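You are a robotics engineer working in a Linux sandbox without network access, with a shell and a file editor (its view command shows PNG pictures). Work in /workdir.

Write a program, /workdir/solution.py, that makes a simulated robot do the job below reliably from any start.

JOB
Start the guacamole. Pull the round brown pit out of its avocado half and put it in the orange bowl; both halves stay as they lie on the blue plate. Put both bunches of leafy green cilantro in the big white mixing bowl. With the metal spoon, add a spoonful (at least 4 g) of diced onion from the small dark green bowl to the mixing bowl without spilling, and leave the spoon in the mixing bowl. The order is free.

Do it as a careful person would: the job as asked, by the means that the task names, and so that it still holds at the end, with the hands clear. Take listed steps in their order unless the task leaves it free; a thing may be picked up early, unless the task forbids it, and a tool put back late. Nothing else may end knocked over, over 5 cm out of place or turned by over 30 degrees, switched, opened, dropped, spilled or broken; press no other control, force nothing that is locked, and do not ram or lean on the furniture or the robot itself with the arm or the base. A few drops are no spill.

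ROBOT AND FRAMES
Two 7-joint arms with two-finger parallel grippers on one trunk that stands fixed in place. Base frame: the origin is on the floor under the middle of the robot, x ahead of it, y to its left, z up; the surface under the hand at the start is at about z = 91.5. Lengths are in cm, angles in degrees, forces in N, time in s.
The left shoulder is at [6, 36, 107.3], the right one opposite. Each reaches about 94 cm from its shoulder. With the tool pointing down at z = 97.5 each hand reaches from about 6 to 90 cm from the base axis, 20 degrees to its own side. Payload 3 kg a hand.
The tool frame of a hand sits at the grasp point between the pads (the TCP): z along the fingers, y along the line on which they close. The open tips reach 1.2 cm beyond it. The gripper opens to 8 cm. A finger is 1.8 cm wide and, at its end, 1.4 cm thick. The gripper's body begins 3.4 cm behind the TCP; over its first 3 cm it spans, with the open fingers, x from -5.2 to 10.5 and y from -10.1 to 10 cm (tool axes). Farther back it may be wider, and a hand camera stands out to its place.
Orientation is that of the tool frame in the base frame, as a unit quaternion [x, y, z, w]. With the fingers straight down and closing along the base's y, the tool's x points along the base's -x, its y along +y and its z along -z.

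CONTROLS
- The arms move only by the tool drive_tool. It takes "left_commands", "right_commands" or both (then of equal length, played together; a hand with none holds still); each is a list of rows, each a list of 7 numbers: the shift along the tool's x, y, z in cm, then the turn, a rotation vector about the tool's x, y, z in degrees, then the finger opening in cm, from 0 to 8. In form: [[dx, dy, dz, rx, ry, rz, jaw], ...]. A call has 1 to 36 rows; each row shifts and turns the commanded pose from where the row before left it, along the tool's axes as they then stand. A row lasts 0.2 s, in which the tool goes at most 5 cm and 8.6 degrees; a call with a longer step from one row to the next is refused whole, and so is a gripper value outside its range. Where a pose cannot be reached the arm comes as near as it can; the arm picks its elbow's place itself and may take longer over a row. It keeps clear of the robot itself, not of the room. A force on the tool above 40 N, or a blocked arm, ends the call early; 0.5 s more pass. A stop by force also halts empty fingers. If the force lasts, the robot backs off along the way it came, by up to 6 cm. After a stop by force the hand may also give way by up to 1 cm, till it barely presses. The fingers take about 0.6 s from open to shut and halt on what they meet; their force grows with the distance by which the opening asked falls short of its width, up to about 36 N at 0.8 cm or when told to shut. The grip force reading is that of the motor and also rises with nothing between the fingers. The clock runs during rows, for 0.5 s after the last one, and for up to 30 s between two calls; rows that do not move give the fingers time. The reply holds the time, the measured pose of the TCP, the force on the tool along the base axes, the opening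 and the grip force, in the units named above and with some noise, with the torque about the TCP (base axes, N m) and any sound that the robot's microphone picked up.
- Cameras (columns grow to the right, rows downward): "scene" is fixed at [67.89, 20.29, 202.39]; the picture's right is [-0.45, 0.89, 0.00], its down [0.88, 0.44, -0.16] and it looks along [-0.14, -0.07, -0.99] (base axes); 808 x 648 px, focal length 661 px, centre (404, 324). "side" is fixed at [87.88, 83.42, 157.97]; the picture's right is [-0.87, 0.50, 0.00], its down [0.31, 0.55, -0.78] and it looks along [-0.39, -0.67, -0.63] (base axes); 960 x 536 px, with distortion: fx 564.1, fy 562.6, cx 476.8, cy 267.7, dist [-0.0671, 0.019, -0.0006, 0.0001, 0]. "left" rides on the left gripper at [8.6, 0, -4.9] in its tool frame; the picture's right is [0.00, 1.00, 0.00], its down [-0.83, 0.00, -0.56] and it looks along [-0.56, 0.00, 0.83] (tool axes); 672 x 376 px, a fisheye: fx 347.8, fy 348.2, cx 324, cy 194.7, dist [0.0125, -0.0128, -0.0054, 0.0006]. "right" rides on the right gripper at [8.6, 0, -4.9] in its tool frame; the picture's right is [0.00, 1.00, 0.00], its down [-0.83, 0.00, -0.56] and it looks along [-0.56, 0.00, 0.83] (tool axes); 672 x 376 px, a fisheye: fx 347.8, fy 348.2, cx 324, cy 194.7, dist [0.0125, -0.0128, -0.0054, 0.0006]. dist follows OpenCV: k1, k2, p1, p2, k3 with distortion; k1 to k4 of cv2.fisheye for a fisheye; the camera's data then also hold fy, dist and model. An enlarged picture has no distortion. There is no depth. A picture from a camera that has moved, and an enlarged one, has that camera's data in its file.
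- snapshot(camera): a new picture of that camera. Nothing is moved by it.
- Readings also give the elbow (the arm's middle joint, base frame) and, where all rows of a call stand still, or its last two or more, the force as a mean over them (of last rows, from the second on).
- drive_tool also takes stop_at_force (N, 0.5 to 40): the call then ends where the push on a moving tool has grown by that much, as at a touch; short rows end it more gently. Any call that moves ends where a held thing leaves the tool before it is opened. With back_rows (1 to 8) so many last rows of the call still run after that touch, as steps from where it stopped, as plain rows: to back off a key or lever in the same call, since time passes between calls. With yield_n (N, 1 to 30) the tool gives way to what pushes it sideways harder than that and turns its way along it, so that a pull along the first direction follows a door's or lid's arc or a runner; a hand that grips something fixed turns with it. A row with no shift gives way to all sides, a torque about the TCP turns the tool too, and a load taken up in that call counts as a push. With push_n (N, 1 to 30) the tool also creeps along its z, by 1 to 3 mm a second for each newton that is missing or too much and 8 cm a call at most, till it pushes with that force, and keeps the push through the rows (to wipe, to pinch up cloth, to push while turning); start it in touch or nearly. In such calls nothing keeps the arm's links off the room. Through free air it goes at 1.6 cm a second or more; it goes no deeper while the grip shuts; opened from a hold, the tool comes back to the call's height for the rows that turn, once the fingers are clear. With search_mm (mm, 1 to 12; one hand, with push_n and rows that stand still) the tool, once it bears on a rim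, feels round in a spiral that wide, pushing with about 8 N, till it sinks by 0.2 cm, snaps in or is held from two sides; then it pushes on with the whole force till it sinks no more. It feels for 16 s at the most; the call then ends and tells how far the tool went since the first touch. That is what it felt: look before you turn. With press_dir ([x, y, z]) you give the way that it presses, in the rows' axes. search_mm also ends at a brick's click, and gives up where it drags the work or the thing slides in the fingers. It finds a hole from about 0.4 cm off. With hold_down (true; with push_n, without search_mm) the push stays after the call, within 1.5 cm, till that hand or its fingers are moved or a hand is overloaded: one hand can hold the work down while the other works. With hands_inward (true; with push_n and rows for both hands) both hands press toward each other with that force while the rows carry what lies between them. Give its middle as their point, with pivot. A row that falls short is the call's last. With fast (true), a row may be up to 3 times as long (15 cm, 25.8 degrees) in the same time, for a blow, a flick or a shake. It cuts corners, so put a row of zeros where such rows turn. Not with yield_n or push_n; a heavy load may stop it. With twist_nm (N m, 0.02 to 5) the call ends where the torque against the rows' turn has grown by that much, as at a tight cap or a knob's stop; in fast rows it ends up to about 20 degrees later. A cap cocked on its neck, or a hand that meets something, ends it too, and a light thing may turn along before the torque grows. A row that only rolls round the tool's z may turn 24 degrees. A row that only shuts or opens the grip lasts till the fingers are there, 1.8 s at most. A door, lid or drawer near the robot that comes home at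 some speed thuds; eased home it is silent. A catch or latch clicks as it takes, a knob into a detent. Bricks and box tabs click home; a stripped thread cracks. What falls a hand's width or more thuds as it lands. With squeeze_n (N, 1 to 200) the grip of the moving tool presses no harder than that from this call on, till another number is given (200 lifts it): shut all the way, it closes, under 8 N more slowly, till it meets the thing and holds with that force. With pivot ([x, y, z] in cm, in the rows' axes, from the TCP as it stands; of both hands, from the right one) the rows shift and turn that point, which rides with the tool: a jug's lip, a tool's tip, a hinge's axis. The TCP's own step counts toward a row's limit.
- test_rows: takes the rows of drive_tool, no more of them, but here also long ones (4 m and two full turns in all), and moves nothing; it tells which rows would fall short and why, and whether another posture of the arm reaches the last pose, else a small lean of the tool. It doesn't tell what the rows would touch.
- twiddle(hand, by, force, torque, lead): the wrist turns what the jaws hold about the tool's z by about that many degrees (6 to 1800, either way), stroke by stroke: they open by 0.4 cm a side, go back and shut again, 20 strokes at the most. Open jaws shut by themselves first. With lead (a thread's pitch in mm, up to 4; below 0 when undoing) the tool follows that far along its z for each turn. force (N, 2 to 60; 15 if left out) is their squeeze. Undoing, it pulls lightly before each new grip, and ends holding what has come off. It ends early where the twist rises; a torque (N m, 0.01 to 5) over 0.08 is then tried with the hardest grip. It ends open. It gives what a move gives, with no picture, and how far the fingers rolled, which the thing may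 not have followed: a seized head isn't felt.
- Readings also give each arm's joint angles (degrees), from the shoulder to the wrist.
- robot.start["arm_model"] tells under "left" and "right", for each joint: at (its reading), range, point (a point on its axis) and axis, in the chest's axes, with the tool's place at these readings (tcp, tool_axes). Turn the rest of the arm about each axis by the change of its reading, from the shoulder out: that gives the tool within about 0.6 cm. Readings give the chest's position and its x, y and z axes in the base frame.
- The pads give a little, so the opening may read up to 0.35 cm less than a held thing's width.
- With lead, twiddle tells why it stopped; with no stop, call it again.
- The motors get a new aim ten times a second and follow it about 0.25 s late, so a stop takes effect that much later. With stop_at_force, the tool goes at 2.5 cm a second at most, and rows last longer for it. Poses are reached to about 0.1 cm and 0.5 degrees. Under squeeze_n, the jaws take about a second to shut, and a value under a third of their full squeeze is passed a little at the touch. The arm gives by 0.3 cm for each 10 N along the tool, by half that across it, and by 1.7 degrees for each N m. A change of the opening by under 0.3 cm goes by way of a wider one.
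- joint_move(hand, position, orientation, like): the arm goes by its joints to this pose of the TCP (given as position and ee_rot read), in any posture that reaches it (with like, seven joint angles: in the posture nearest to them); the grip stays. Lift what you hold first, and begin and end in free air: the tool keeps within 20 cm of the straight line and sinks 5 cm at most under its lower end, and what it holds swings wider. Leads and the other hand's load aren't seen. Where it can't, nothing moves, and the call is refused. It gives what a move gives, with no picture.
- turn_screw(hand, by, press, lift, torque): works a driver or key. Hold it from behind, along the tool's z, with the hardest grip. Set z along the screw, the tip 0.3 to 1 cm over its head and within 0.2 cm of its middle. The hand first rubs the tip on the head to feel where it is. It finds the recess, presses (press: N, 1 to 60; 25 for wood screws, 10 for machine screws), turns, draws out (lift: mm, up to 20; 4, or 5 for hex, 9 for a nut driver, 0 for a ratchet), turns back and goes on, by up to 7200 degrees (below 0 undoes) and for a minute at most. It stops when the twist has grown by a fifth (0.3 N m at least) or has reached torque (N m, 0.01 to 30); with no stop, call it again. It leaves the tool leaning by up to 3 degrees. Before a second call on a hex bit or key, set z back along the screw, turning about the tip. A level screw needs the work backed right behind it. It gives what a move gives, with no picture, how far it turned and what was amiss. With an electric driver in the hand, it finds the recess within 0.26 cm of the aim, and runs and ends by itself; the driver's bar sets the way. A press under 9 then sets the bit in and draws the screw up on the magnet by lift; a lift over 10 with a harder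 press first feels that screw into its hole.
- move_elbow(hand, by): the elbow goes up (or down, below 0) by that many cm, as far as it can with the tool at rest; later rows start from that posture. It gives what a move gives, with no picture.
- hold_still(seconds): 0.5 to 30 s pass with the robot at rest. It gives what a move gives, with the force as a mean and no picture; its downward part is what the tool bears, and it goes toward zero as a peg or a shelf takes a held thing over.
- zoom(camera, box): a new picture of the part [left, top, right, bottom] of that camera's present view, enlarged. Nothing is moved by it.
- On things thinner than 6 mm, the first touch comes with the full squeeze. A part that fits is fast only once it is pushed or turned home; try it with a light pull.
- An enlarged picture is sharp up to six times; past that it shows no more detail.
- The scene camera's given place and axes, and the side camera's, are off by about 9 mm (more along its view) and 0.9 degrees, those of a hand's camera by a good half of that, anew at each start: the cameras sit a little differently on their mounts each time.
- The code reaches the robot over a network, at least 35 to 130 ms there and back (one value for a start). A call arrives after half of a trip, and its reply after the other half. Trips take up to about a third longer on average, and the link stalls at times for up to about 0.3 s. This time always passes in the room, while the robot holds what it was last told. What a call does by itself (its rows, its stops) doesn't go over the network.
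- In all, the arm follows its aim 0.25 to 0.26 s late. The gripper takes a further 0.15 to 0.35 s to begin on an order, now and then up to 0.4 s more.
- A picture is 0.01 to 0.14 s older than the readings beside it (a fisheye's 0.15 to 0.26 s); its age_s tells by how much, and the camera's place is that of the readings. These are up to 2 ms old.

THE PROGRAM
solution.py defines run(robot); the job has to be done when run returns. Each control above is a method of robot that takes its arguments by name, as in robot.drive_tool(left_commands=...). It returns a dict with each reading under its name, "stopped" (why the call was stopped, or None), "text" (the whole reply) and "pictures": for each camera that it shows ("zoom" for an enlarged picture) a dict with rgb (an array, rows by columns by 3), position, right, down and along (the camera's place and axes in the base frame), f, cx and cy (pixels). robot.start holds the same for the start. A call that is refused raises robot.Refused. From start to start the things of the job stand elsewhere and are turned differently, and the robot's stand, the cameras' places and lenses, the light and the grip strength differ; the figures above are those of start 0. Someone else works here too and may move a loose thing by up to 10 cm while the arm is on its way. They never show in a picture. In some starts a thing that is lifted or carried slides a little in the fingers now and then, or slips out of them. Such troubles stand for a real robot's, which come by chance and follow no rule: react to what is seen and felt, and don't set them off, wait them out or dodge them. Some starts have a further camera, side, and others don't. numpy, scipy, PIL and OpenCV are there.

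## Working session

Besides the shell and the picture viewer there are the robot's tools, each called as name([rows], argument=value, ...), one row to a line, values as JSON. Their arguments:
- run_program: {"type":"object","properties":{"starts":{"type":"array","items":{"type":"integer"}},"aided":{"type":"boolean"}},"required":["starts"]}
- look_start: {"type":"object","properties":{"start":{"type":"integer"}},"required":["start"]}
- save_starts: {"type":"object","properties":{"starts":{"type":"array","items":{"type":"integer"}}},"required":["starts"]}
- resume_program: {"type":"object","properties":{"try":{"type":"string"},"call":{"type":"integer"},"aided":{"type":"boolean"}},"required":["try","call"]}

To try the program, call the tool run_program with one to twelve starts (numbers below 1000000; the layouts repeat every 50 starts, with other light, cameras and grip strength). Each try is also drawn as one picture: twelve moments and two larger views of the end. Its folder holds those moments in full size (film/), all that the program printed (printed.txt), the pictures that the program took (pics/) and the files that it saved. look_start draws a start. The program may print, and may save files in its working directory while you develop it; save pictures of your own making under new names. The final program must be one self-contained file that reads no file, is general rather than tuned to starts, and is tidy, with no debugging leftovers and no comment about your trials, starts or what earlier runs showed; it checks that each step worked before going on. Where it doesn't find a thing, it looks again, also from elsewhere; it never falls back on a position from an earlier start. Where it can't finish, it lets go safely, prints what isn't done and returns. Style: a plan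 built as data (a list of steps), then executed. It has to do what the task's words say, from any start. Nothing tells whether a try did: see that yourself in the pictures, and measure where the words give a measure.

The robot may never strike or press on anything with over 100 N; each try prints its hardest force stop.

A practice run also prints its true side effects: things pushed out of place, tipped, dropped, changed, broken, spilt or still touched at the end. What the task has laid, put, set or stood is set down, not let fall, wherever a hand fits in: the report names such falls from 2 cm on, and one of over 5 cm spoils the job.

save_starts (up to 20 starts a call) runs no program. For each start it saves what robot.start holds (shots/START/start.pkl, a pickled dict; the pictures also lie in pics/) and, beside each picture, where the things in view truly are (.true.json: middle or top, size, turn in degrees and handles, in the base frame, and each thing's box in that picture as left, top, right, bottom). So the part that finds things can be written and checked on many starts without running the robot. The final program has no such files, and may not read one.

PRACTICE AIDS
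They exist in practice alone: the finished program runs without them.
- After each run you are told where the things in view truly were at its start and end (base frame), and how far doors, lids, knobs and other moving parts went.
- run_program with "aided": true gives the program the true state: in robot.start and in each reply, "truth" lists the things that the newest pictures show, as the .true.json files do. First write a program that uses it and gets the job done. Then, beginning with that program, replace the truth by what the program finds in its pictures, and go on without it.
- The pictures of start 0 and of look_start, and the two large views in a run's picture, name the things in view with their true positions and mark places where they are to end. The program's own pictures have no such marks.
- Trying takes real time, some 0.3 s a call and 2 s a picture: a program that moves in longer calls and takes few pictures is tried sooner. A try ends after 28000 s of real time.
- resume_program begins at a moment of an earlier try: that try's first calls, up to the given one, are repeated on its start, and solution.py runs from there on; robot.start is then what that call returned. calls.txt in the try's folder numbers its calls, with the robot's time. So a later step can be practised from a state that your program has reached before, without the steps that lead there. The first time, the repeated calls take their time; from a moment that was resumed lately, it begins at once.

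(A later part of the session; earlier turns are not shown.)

run_program(starts=[1,6,13,4], aided=true)

```text
start 1: the program ran to its end; ended at 585 s after 278 calls; force stops 0; side effects: onion cup was pushed out of place; mixing bowl was pushed out of place; cilantro bunch was let fall 3 cm into its place; picture: runs/022_start1/film.png
truly, at the start (base frame, cm): avocado pit middle [72.0, 35.2, 95.3], turned 180.0 degrees; serving bowl middle [44.5, 38.6, 94.3], turned 139.0 degrees; cilantro bunch middle [64.8, -26.5, 96.7], turned 180.0 degrees; mixing bowl middle [72.0, 14.5, 96.3], turned 180.0 degrees; cilantro bunch middle [64.1, -32.1, 97.3], turned 180.0 degrees; spoon middle [42.2, 13.0, 92.4], turned -84.0 degrees; onion prep bowl middle [54.5, 12.0, 94.0], turned 180.0 degrees; cutting board middle [67.3, -24.0, 92.5], turned -179.0 degrees; lime half middle [60.4, -37.8, 94.8], turned -140.0 degrees; red onion middle [77.5, -19.7, 96.8], turned -160.0 degrees; lime half middle [66.8, -38.4, 94.8], turned 180.0 degrees; pepper shaker middle [78.6, -30.3, 98.0], turned -95.0 degrees; salt shaker middle [75.6, -36.2, 98.0], turned -95.0 degrees; unpitted avocado flesh middle [70.8, 35.0, 93.6], turned -172.0 degrees; avocado skin middle [70.8, 35.0, 93.5], turned -172.0 degrees; pitted avocado flesh middle [70.9, 43.0, 93.6], turned 12.0 degrees
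truly, at the end (base frame, cm): avocado pit middle [44.6, 38.6, 94.1], turned 180.0 degrees; serving bowl middle [44.5, 38.6, 94.3], turned 139.0 degrees; cilantro bunch middle [70.0, 13.4, 94.7], turned -139.0 degrees; mixing bowl middle [43.6, 13.2, 96.3], turned -97.0 degrees; cilantro bunch middle [63.8, 19.5, 94.9], turned -140.0 degrees; spoon middle [43.6, 13.3, 96.5], turned -97.0 degrees; onion prep bowl middle [40.2, -1.2, 94.1], turned -152.0 degrees; lime half middle [60.4, -37.8, 94.8], turned -140.0 degrees; avocado middle [50.0, 75.0, 94.7], turned 180.0 degrees
truly, parts that move: dishwasher power button slides from 0 (shut) to 2 (open) mm: -0 at the start, -0 to -0 on the way, -0 at the end; kettle switch turns from 0 (shut) to 14 (open) degrees: 0 at the start, 0 to 0 on the way, 0 at the end; dishwasher start button slides from 0 (shut) to 2 (open) mm: -0 at the start, -0 to -0 on the way, -0 at the end; kettle lid turns from 0 (shut) to 82 (open) degrees: -0 at the start, -0 to -0 on the way, -0 at the end
Trouble with a spoonful of onion and the spoon in the mixing bowl: row 10 steps farther than a row can; nothing moved.
Trouble with a spoonful of onion and the spoon in the mixing bowl: row 10 steps farther than a row can; nothing moved.
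Trouble with a spoonful of onion and the spoon in the mixing bowl: row 10 steps farther than a row can; nothing moved.
Trouble with a spoonful of onion and the spoon in the mixing bowl: row 10 steps farther than a row can; nothing moved.
Trouble with the first bunch of cilantro in the mixing bowl: the cilantro isn't where it was.
Trouble with the first bunch of cilantro in the mixing bowl: the left hand can't reach [ 74.  18. 112.].
Trouble with the second bunch of cilantro in the mixing bowl: the left hand can't reach [ 74.  18. 112.].
Trouble with the second bunch of cilantro in the mixing bowl: the left hand can't reach [ 74.  18. 112.].
Trouble with the second bunch of cilantro in the mixing bowl: the left hand can't reach [ 74.  18. 112.].
Trouble with the second bunch of cilantro in the mixing bowl: the left hand can't reach [ 74.  18. 112.].
Not done: a spoonful of onion and the spoon in the mixing bowl; the first bunch of cilantro in the mixing bowl; the second bunch of cilantro in the mixing bowl.

start 6: the program ran to its end; ended at 411 s after 190 calls; force stops 0; side effects: cilantro bunch was let fall 4 cm into its place; picture: runs/022_start6/film.png
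truly, at the start (base frame, cm): avocado pit middle [72.0, 35.2, 95.3], turned 180.0 degrees; serving bowl middle [50.0, 38.0, 94.3], turned -180.0 degrees; cilantro bunch middle [64.8, -26.5, 96.7], turned -180.0 degrees; mixing bowl middle [72.0, 14.5, 96.3], turned -180.0 degrees; cilantro bunch middle [64.1, -32.1, 97.3], turned 180.0 degrees; spoon middle [40.3, 10.3, 92.4], turned -119.0 degrees; onion prep bowl middle [54.5, 12.0, 94.0], turned -180.0 degrees
truly, at the end (base frame, cm): avocado pit middle [50.2, 38.1, 94.1], turned 180.0 degrees; serving bowl middle [50.0, 38.0, 94.3], turned -180.0 degrees; cilantro bunch middle [69.4, 15.5, 99.7], turned -147.0 degrees; mixing bowl middle [72.0, 14.5, 96.3], turned 180.0 degrees; cilantro bunch middle [72.2, 11.6, 100.3], turned -143.0 degrees; spoon middle [39.7, 8.8, 92.4], turned 60.0 degrees; onion prep bowl middle [54.5, 12.0, 94.0], turned 180.0 degrees; lime half middle [60.4, -37.8, 94.8], turned -140.0 degrees; avocado middle [50.0, 75.0, 94.7], turned 180.0 degrees
truly, parts that move: dishwasher power button slides from 0 (shut) to 2 (open) mm: -0 at the start, -0 to -0 on the way, -0 at the end; dishwasher start button slides from 0 (shut) to 2 (open) mm: -0 at the start, -0 to -0 on the way, -0 at the end; kettle switch turns from 0 (shut) to 14 (open) degrees: 0 at the start, 0 to 0 on the way, 0 at the end; kettle lid turns from 0 (shut) to 82 (open) degrees: -0 at the start, -0 to -0 on the way, -0 at the end
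Trouble with a spoonful of onion and the spoon in the mixing bowl: row 10 steps farther than a row can; nothing moved.
Trouble with a spoonful of onion and the spoon in the mixing bowl: row 10 steps farther than a row can; nothing moved.
Trouble with a spoonful of onion and the spoon in the mixing bowl: row 10 steps farther than a row can; nothing moved.
Trouble with a spoonful of onion and the spoon in the mixing bowl: row 10 steps farther than a row can; nothing moved.
Not done: a spoonful of onion and the spoon in the mixing bowl.

start 13: the program ran to its end; ended at 777 s after 326 calls; force stops 0; side effects: none; picture: runs/022_start13/film.png
truly, at the start (base frame, cm): avocado pit middle [75.8, -26.0, 95.3], turned 135.0 degrees; serving bowl middle [63.0, -2.1, 94.3], turned -26.0 degrees; cilantro bunch middle [27.1, -64.6, 96.7], turned 135.0 degrees; mixing bowl middle [61.2, -40.7, 96.3], turned 135.0 degrees; cilantro bunch middle [22.6, -68.0, 97.3], turned 135.0 degrees; spoon middle [41.6, -16.4, 92.4], turned -108.0 degrees; onion prep bowl middle [47.0, -30.1, 94.0], turned 135.0 degrees; red onion middle [40.9, -68.7, 96.8], turned 155.0 degrees; cutting board middle [30.7, -64.6, 92.5], turned 136.0 degrees
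truly, at the end (base frame, cm): avocado pit middle [62.9, -2.3, 94.1], turned 157.0 degrees; serving bowl middle [63.0, -2.1, 94.3], turned -26.0 degrees; cilantro bunch middle [27.1, -64.6, 96.7], turned 135.0 degrees; mixing bowl middle [61.2, -40.7, 96.3], turned 135.0 degrees; cilantro bunch middle [22.7, -67.9, 97.3], turned 135.0 degrees; spoon middle [42.8, -18.1, 92.4], turned -40.0 degrees; onion prep bowl middle [46.9, -30.0, 94.0], turned 135.0 degrees; red onion middle [40.9, -68.7, 96.8], turned 155.0 degrees; cutting board middle [30.7, -64.6, 92.5], turned 136.0 degrees; pepper shaker middle [34.2, -77.0, 98.0], turned -140.0 degrees; kettle lid middle [67.4, -69.4, 111.0], turned to -0.0 degrees (shut 0.0, open 82.0); kettle switch middle [59.7, -61.4, 95.3], turned to 0.0 degrees (shut 0.0, open 14.0); lime half middle [16.0, -69.4, 94.8], turned 175.0 degrees; salt shaker middle [27.9, -79.1, 98.0], turned -140.0 degrees; lime half middle [20.1, -74.4, 94.8], turned 135.0 degrees
truly, parts that move: kettle lid turns from 0 (shut) to 82 (open) degrees: -0 at the start, -0 to -0 on the way, -0 at the end; kettle switch turns from 0 (shut) to 14 (open) degrees: 0 at the start, 0 to 0 on the way, 0 at the end; dishwasher power button slides from 0 (shut) to 2 (open) mm: -0 at the start, -0 to -0 on the way, -0 at the end; dishwasher start button slides from 0 (shut) to 2 (open) mm: -0 at the start, -0 to -0 on the way, -0 at the end
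Trouble with the pit in the orange bowl: the pit isn't between the fingers.
Trouble with the pit in the orange bowl: the pit isn't between the fingers.
Trouble with a spoonful of onion and the spoon in the mixing bowl: the onion bowl can't be pinned down.
Trouble with a spoonful of onion and the spoon in the mixing bowl: row 10 steps farther than a row can; nothing moved.
Trouble with a spoonful of onion and the spoon in the mixing bowl: the onion bowl can't be pinned down.
Trouble with a spoonful of onion and the spoon in the mixing bowl: the right hand stopped in row 7 (right hand): the held thing left the tool; the commanded pose is now the measured one.
Trouble with the first bunch of cilantro in the mixing bowl: the cilantro can't be pinned down.
Trouble with the first bunch of cilantro in the mixing bowl: the cilantro can't be pinned down.
Trouble with the first bunch of cilantro in the mixing bowl: the fingers don't get down beside the cilantro.
Trouble with the first bunch of cilantro in the mixing bowl: the cilantro can't be pinned down.
Trouble with the second bunch of cilantro in the mixing bowl: the cilantro can't be pinned down.
Trouble with the second bunch of cilantro in the mixing bowl: the cilantro can't be pinned down.
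Trouble with the second bunch of cilantro in the mixing bowl: the cilantro can't be pinned down.
Trouble with the second bunch of cilantro in the mixing bowl: the cilantro can't be pinned down.
Not done: a spoonful of onion and the spoon in the mixing bowl; the first bunch of cilantro in the mixing bowl; the second bunch of cilantro in the mixing bowl.

start 4: the program ran to its end; ended at 569 s after 275 calls; force stops 0; side effects: mixing bowl was pushed out of place; onion cup was pushed out of place; cilantro bunch was let fall 3 cm into its place; picture: runs/022_start4/film.png
truly, at the start (base frame, cm): avocado pit middle [77.0, 30.2, 95.3], turned 180.0 degrees; serving bowl middle [52.3, 40.2, 94.3], turned 21.0 degrees; cilantro bunch middle [69.8, -31.5, 96.7], turned 180.0 degrees; mixing bowl middle [77.0, 9.5, 96.3], turned 180.0 degrees; cilantro bunch middle [69.1, -37.1, 97.3], turned 180.0 degrees; spoon middle [49.0, 13.0, 92.4], turned -90.0 degrees; onion prep bowl middle [58.5, 7.4, 94.0], turned -92.0 degrees; unpitted avocado flesh middle [75.8, 30.0, 93.6], turned -172.0 degrees; avocado skin middle [75.8, 30.0, 93.5], turned -172.0 degrees; pitted avocado flesh middle [75.9, 38.0, 93.6], turned 12.0 degrees; avocado skin middle [75.9, 38.0, 93.5], turned 12.0 degrees; blue plate middle [76.0, 34.0, 92.5], turned 180.0 degrees; cutting board middle [72.3, -29.0, 92.5], turned -179.0 degrees
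truly, at the end (base frame, cm): avocado pit middle [52.5, 40.1, 94.1], turned 180.0 degrees; serving bowl middle [52.3, 40.2, 94.3], turned 21.0 degrees; cilantro bunch middle [53.1, 10.8, 98.8], turned -133.0 degrees; mixing bowl middle [53.5, 13.2, 96.3], turned -118.0 degrees; cilantro bunch middle [55.9, 10.7, 103.9], turned -143.0 degrees; spoon middle [50.8, 14.9, 97.0], turned -89.0 degrees; onion prep bowl middle [46.4, -0.4, 94.0], turned -69.0 degrees; avocado middle [55.0, 70.0, 94.7], turned 180.0 degrees; lime half middle [65.4, -42.8, 94.8], turned -140.0 degrees
truly, parts that move: dishwasher power button slides from 0 (shut) to 2 (open) mm: -0 at the start, -0 to -0 on the way, -0 at the end; dishwasher start button slides from 0 (shut) to 2 (open) mm: -0 at the start, -0 to -0 on the way, -0 at the end; cutlery drawer slides from 0 (shut) to 360 (open) mm: 0 at the start, 0 to 0 on the way, 0 at the end; kettle switch turns from 0 (shut) to 14 (open) degrees: 0 at the start, 0 to 0 on the way, 0 at the end; kettle lid turns from 0 (shut) to 82 (open) degrees: -0 at the start, -0 to -0 on the way, -0 at the end
Trouble with a spoonful of onion and the spoon in the mixing bowl: row 10 steps farther than a row can; nothing moved.
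Trouble with a spoonful of onion and the spoon in the mixing bowl: row 10 steps farther than a row can; nothing moved.
Trouble with a spoonful of onion and the spoon in the mixing bowl: row 10 steps farther than a row can; nothing moved.
Trouble with a spoonful of onion and the spoon in the mixing bowl: row 10 steps farther than a row can; nothing moved.
Trouble with the first bunch of cilantro in the mixing bowl: the fingers don't get down beside the cilantro.
Trouble with the first bunch of cilantro in the mixing bowl: the fingers don't get down beside the cilantro.
Trouble with the first bunch of cilantro in the mixing bowl: the fingers don't get down beside the cilantro.
Trouble with the first bunch of cilantro in the mixing bowl: the fingers don't get down beside the cilantro.
Trouble with the second bunch of cilantro in the mixing bowl: the cilantro can't be pinned down.
Not done: a spoonful of onion and the spoon in the mixing bowl; the first bunch of cilantro in the mixing bowl.
```

```bash
cd /workdir; ls; ls runs | tail -20; wc -l src/*.py; cat build.sh; cat dev/tail.py
```

```text
build.sh
dev
pics
runs
shots
solution.py
src
start0
014_start0
015_start0
016_start0
017_start0
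018_start0
019_start0
020_start1
020_start5
021_start10
021_start13
021_start2
021_start20
021_start3
021_start4
021_start6
021_start7
022_start1
022_start13
022_start4
022_start6
  135 src/a_base.py
   54 src/b0_util.py
   56 src/b1_calib.py
  187 src/b2_find.py
   78 src/b3_herb.py
  205 src/c_hand.py
  496 src/d_job.py
 1211 total
#!/bin/bash
cd /workdir
cat src/a_base.py src/b0_util.py src/b1_calib.py src/b2_find.py src/b3_herb.py src/c_hand.py src/d_job.py > /tmp/all.py
if [ "$1" = final ]; then grep -v DEBUG /tmp/all.py | sed 's/column, row, v in/column, row, _ in/' > solution.py; else cat /tmp/all.py dev/tail.py > solution.py; fi
python3 -c "import ast;ast.parse(open('solution.py').read())" && wc -l solution.py


# ---- development only: records pictures and notes
import pickle, sys as _sys
np.set_printoptions(precision=2, suppress=True, linewidth=200)
DEBUG = []
def _log(*a): print(*a, file=open('log.txt', 'a'))
class _Rec:
    def __init__(s, robot): s.r = robot; s.start = robot.start; s.Refused = robot.Refused; s.T = {}; s.n = 0; s.read = robot.start; s.job = None; s.calls = 0
    def __getattr__(s, k):
        f = getattr(s.r, k)
        def call(**kw):
            r = f(**kw); s.calls += 1
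            fr = _sys._getframe(1); names = []; hand = None
            while fr:
                me = fr.f_locals.get('self')
                if isinstance(me, Job): s.job = me
                if isinstance(me, Hand) and hand is None: hand = me
                if isinstance(me, (Job, Hand)): names.append(fr.f_code.co_name)
                fr = fr.f_back
            if 'left_position' in r: s.read = r
            T = r.get('truth') or []
            if isinstance(T, dict): T = T['things']
            if k in ('snapshot', 'zoom'):
                new = {}
                for t in T: new.setdefault(t['name'], []).append(t)
                s.T.update(new); s.n += 1; p = list(r['pictures'].values())[0]
                tag = '-'.join([n for n in names[::-1] if n not in ('look', 'sight', 'approach', 'wide_views', 'hold_spoon_over')][:2])
                pickle.dump({'pic': {**p, 'rgb': cv2.imencode('.png', p['rgb'])[1]}, 'cam': kw['camera'], 'T': dict(s.T), 'mount': hand.mount if hand else None,
                             'read': {a: b for a, b in s.read.items() if a.startswith(('left_', 'right_'))}}, open(f'v{s.n:02d}_{tag}.pk', 'wb'))
                _log(f'#{s.calls} v{s.n:02d}', tag)
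            elif hand:
                g = lambda n: r[f'{hand.side}_{n}']
                _log(f'#{s.calls}', r['time_s'], '<'.join(n for n in names if n != 'follow'), np.array(g('position')), 'w', g('gripper_width'), 'F', g('force'), np.round(g('joint angles')).astype(int), r['stopped'] or '', [(a, r[a]) for a in r if 'reach' in a or 'sound' in a or 'heard' in a] or '')
            return r
        return call
_NAMES = {'pit': 'avocado pit', 'onion bowl': 'onion prep bowl', 'orange bowl': 'serving bowl', 'cilantro': 'cilantro bunch'}
def DEBUG_NOTE(job, name, value):
    T = job.robot.T.get(_NAMES.get(name, name))
    extra = ''
    if T and isinstance(value, Found):
        t = min(T, key=lambda t: apart(t['centre'], value.centre)); extra = f"err {(value.centre - t['centre'])[:2]} yaw {t['yaw']}"
    _log('    NOTE', name, value, extra, DEBUG[-1:] ); DEBUG.clear()
_run = run
def run(robot):
    _run(_Rec(robot))
```

```bash
cd /workdir; cat src/a_base.py src/c_hand.py
```

```text
from collections import namedtuple
from contextlib import suppress
from functools import partial
from itertools import product

import cv2
import numpy as np
from scipy import ndimage, optimize
from scipy.interpolate import PchipInterpolator
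from scipy.spatial.transform import Rotation

# Lengths are in cm, angles in degrees, forces in N.
COUNTER = 91.5
CAMERA_AT = np.array([8.6, 0.0, -4.9])
CAMERA_TILT = 34.0
ARM_REACH = 70.3

PIT_SEATED = COUNTER + 3.8
PIT_LOOSE = COUNTER + 2.0
SPOON_GRIP = np.array([-3.0, 0.0, 1.6])
SPOON_TIP = np.array([9.4, 0.0, 1.3])
SPOON_TILT = 35.0
ENOUGH_ONION = 10.0
LEAF_COVER = {1: 35.0, 2: 98.0}


class Failed(Exception):
    """A step did not work; the text says what was seen or felt."""


# ---------------------------------------------------------------- geometry

def up(z):
    return np.array([0.0, 0.0, z])


def at_height(point, z):
    return np.array([point[0], point[1], z])


def heading(angle):
    return np.array([np.cos(np.radians(angle)), np.sin(np.radians(angle)), 0.0])


def bearing(vector):
    return np.degrees(np.arctan2(vector[1], vector[0]))


def wrap(angle):
    return (angle + 180) % 360 - 180


def apart(a, b):
    return np.hypot(a[0] - b[0], a[1] - b[1])


def axes(yaw, dip=0.0, roll=0.0):
    """Axes whose x points along yaw and dips below the level."""
    return Rotation.from_euler("ZYX", [yaw, dip, roll], degrees=True).as_matrix()


def tool_axes(yaw, tilt):
    """Fingers down, the camera's side toward yaw, the tips leaning that way by tilt."""
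    return axes(yaw, -tilt, 180)


def ramp(rows):
    """Fractions of a move of so many full rows, with a soft start and end."""
    rows = max(1, int(np.ceil(rows)))
    speed = np.convolve(np.ones(rows), np.ones(min(rows, 4)))
    return np.cumsum(speed) / speed.sum()


def smooth_path(points, rows):
    """Rows along a curve through points given as (ahead, height, dip)."""
    points = np.array(points, float)
    lengths = np.linalg.norm(np.diff(points, axis=0) * [1, 1, 0.1], axis=1)
    knots = np.r_[0, np.cumsum(lengths)]
    return PchipInterpolator(knots, points)(ramp(rows) * knots[-1])


# ---------------------------------------------------------------- pictures

class Picture:
    """A picture with its camera's lens and place."""

    def __init__(self, data):
        self.rgb = data["rgb"]
        self.position = np.array(data["position"], float)
        self.axes = np.array([data["right"], data["down"], data["along"]], float).T
        self.focal = np.array([data["f"], data.get("fy", data["f"])])
        self.centre = np.array([data["cx"], data["cy"]])
        self.fisheye = np.array(data["dist"], float) if data.get("model") == "fisheye" else None

    def project(self, points):
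        x, y, z = np.moveaxis((np.asarray(points) - self.position) @ self.axes, -1, 0)
        if self.fisheye is None:
            scale = 1 / np.maximum(z, 1e-3)
        else:
            radius = np.hypot(x, y) + 1e-9
            angle = np.minimum(np.arctan2(radius, z), 1.3)
            scale = angle * np.polyval([*self.fisheye[::-1], 1], angle ** 2) / radius
        return np.stack([x * scale, y * scale], -1) * self.focal + self.centre

    def sees(self, points):
        pixels = self.project(points)
        return np.all((pixels > 1) & (pixels < np.array(self.rgb.shape[1::-1]) - 2), axis=-1)


class Flat:
    """A picture redrawn to scale on a square of a plane; columns run along the plane's x."""

    def __init__(self, picture, centre, reach, scale, plane=np.eye(3)):
        self.centre, self.scale, self.plane = np.array(centre, float), scale, plane
        self.half = int(reach * scale)
        rows, columns = np.indices((2 * self.half + 1,) * 2)
        self.points = self.point(columns, rows)
        self.radius = np.hypot(rows - self.half, columns - self.half) / scale
        pixels = picture.project(self.points).astype(np.float32)
        self.valid = picture.sees(self.points)
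        self.rgb = cv2.remap(picture.rgb, pixels, None, cv2.INTER_CUBIC,
                             borderMode=cv2.BORDER_REPLICATE)

    def point(self, column, row):
        offset = (np.stack([column, row], -1) - self.half) / self.scale
        return self.centre + offset @ self.plane[:, :2].T

    def blur(self, image, cm):
        return cv2.GaussianBlur(image.astype(np.float32), (0, 0), cm * self.scale)

    def hsv(self, cm=0.08):
        """Hue in degrees, saturation and value up to 1."""
        return cv2.split(cv2.cvtColor(self.blur(self.rgb, cm) / 255, cv2.COLOR_RGB2HSV))


# ---------------------------------------------------------------- hands

# What a hand carries decides how high it travels and how many cm a row.
Load = namedtuple("Load", "name lane pace")
EMPTY = Load(None, COUNTER + 18, 4.0)
PIT = Load("pit", COUNTER + 13, 2.5)
LEVEL_SPOON = Load("spoon by the neck", COUNTER + 9.5, 2.5)
BARE_SPOON = Load("spoon", COUNTER + 14, 2.5)
FULL_SPOON = Load("spoon", COUNTER + 11, 1.2)
BUNCH = Load("cilantro", COUNTER + 18, 2.5)


class Hand:
    """One arm with its gripper and camera. Poses are (position, yaw, tilt), see tool_axes."""

    def __init__(self, robot, side):
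        self.robot, self.side = robot, side
        self.sign = 1 if side == "left" else -1
        self.shoulder = (np.array(robot.start["chest position"], float)
                         + robot.start["arm_model"][side]["point"][0])
        self.reply = robot.start
        self.position, self.axes = self.measured()
        self.jaw = 8.0
        self.load, self.source = EMPTY, None
        self.mount, self.picture = None, None

    def reading(self, name):
        return self.reply[f"{self.side}_{name}"]

    def measured(self):
        return (np.array(self.reading("position"), float),
                Rotation.from_quat(self.reading("ee_rot")).as_matrix())

    @property
    def width(self):
        return self.reading("gripper_width")

    @property
    def tilt(self):
        return np.degrees(np.arcsin(self.axes[2, 0]))

    @property
    def yaw(self):
        """The present yaw, counted through whole turns of the wrist."""
        rough = self.outward(self.position) + self.sign * (self.reading("joint angles")[6] + 180)
        return rough + wrap(bearing(self.axes[:, 1]) + 90 - rough)

    def outward(self, point):
        return bearing(point - self.shoulder)

    def wound(self, point, yaw, tilt):
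        """The nearest yaw within the wrist's range at that point, counted through whole turns."""
        low, high = -22 + 0.45 * max(tilt, 0), 292 + 0.9 * max(tilt, 0)
        split = (low + high) / 2 - 180
        turn = (self.sign * (yaw - self.outward(point)) - split) % 360 + split
        return self.outward(point) + self.sign * np.clip(turn, low, high)

    def can_turn_to(self, point, yaw):
        """Whether the wrist can take that yaw at the point, at any tilt."""
        return (self.sign * (yaw - self.outward(point)) + 3) % 360 < 290

    def reaches(self, position, yaw, tilt):
        way = position - self.shoulder
        along = way @ tool_axes(yaw, tilt)[:, 2]
        return np.hypot(along - 20.7, np.sqrt(way @ way - along ** 2) - 8.8) < ARM_REACH

    def within_reach(self, position, yaw, tilt):
        """The position, drawn toward the shoulder as far as that pose needs."""
        nearer = [position - heading(self.outward(position)) * cm for cm in np.arange(0, 30, 0.5)]
        return next((p for p in nearer if self.reaches(p, yaw, tilt)), position)

    def least_tilt(self, position, yaw):
        return next((tilt for tilt in range(50) if self.reaches(position, yaw, tilt)), 50)

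    def rows(self, path):
        rows, position, frame = [], self.position, self.axes
        for goal, goal_frame in path:
            turn = Rotation.from_matrix(frame.T @ goal_frame).as_rotvec(degrees=True)
            rows.append([float(v) for v in (*(frame.T @ (goal - position)), *turn, self.jaw)])
            position, frame = goal, goal_frame
        return rows

    def follow(self, path, **options):
        """Drives through (position, axes) poses. Returns True if a touch asked for ended it."""
        for first in range(0, len(path), 36):
            part = path[first:first + 36]
            self.reply = self.robot.drive_tool(**{f"{self.side}_commands": self.rows(part)},
                                               **options)
            self.position, self.axes = part[-1]
            stopped = self.reply["stopped"]
            short = any("out of reach" in key for key in self.reply)
            if stopped or short:
                self.position, self.axes = self.measured()
            if stopped and "as much as was asked" in stopped:
                return True
            if stopped:
                raise Failed(f"the {self.side} hand {stopped}")
            if short and np.linalg.norm(self.position - part[-1][0]) > 1:
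                raise Failed(f"the {self.side} hand can't reach {np.round(part[-1][0])}")
        return False

    def line(self, goal, yaw, tilt, pace):
        start, first_yaw, first_tilt = self.position, self.yaw, self.tilt
        turn = np.hypot(yaw - first_yaw, tilt - first_tilt)
        rows = max(np.linalg.norm(goal - start) / pace, turn / min(7.5, 3 * pace))
        return [(start + (goal - start) * f,
                 tool_axes(first_yaw + (yaw - first_yaw) * f, first_tilt + (tilt - first_tilt) * f))
                for f in ramp(rows)]

    def move(self, goal, yaw=None, tilt=None, pace=None, **options):
        """A straight move. Returns True if a touch asked for ended it."""
        tilt = self.tilt if tilt is None else tilt
        yaw = self.yaw if yaw is None else self.wound(goal, yaw, tilt)
        return self.follow(self.line(goal, yaw, tilt, pace or self.load.pace), **options)

    def rise(self, z):
        if z > self.position[2] + 0.5:
            self.move(self.within_reach(at_height(self.position, z), self.yaw, self.tilt))

    def travel(self, goal, yaw, tilt):
        """A move that passes over everything on the counter."""
        yaw, above = self.wound(goal, yaw, tilt), goal
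        if apart(goal, self.position) > 3 or abs(yaw - self.yaw) > 15:
            self.rise(self.load.lane)
            above = self.within_reach(at_height(goal, max(goal[2], self.load.lane)), yaw, tilt)
        path = self.line(above, yaw, tilt, self.load.pace)
        path += [(above + (goal - above) * f, path[-1][1])
                 for f in ramp(np.linalg.norm(goal - above) / self.load.pace)]
        self.follow(path + path[-1:])

    def settle(self):
        """Takes out what is left between the commanded and the measured pose."""
        goal = self.position, self.axes
        self.position, self.axes = self.measured()
        self.follow([goal, goal])

    def lower(self, z, force, pace=0.4):
        """Goes straight down to z or until it touches. Returns True at a touch."""
        return self.move(at_height(self.position, z), pace=pace, stop_at_force=force)

    def open(self, jaw=8.0):
        self.jaw, self.load = min(jaw, 8.0), EMPTY
        self.follow([(self.position, self.axes)])

    def grip(self, load, narrowest, widest, force=200):
        """Shuts the fingers and checks by their width that they hold the load."""
        was, self.jaw = self.jaw, 0.0
        for _ in range(4):
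            before = self.width
            with suppress(Failed):
                self.follow([(self.position, self.axes)], squeeze_n=force)
                if abs(self.width - before) < 0.1:
                    break
        if not narrowest < self.width < widest:
            width = self.width
            self.open(was)
            raise Failed(f"the fingers shut to {width:.1f} cm on the {load.name}")
        self.load, self.source = load, (self.position, self.yaw, self.tilt, self.width)

    def holds(self):
        return self.load is not EMPTY and self.width > 0.5 * self.source[3]

    def check_hold(self):
        if not self.holds():
            raise Failed(f"the {self.load.name} is no longer in the fingers")

    def put_back(self):
        """Sets what it holds down where it was taken."""
        position, yaw, tilt, width = self.source
        self.travel(position + up(6), yaw, tilt)
        self.lower(position[2], 3)
        self.open(width + 1.5)

    def park(self):
        spot = self.shoulder + [29, 12 * self.sign, 19]
        if np.linalg.norm(spot - self.position) > 1:
            self.travel(spot, 180, 0)

    def aim(self, target, yaw, tilt, distance):
        """Travels to where the camera looks at the target from that distance."""
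        sight = tool_axes(yaw, tilt - CAMERA_TILT)[:, 2]
        position = target - sight * distance - tool_axes(yaw, tilt) @ CAMERA_AT
        self.travel(self.within_reach(position, yaw, tilt), yaw, tilt)

    def corrected(self, data):
        picture = Picture(data)
        if self.mount is not None:
            frame = self.measured()[1]
            picture.position += frame @ self.mount[:3]
            picture.axes = Rotation.from_rotvec(frame @ self.mount[3:]).as_matrix() @ picture.axes
        return picture

    def look(self):
        self.picture = self.corrected(self.robot.snapshot(camera=self.side)["pictures"][self.side])
        return self.picture

    def look_closely(self, point, reach):
        """An enlarged picture of what lies within reach cm of the point."""
        wide = self.picture
        half = min(180, wide.focal[0] * reach / np.linalg.norm(point - wide.position))
        middle = np.clip(wide.project(point), half, np.array(wide.rgb.shape[1::-1]) - half)
        box = [int(v) for v in (*(middle - half), *(middle + half))]
        return self.corrected(self.robot.zoom(camera=self.side, box=box)["pictures"]["zoom"])
```

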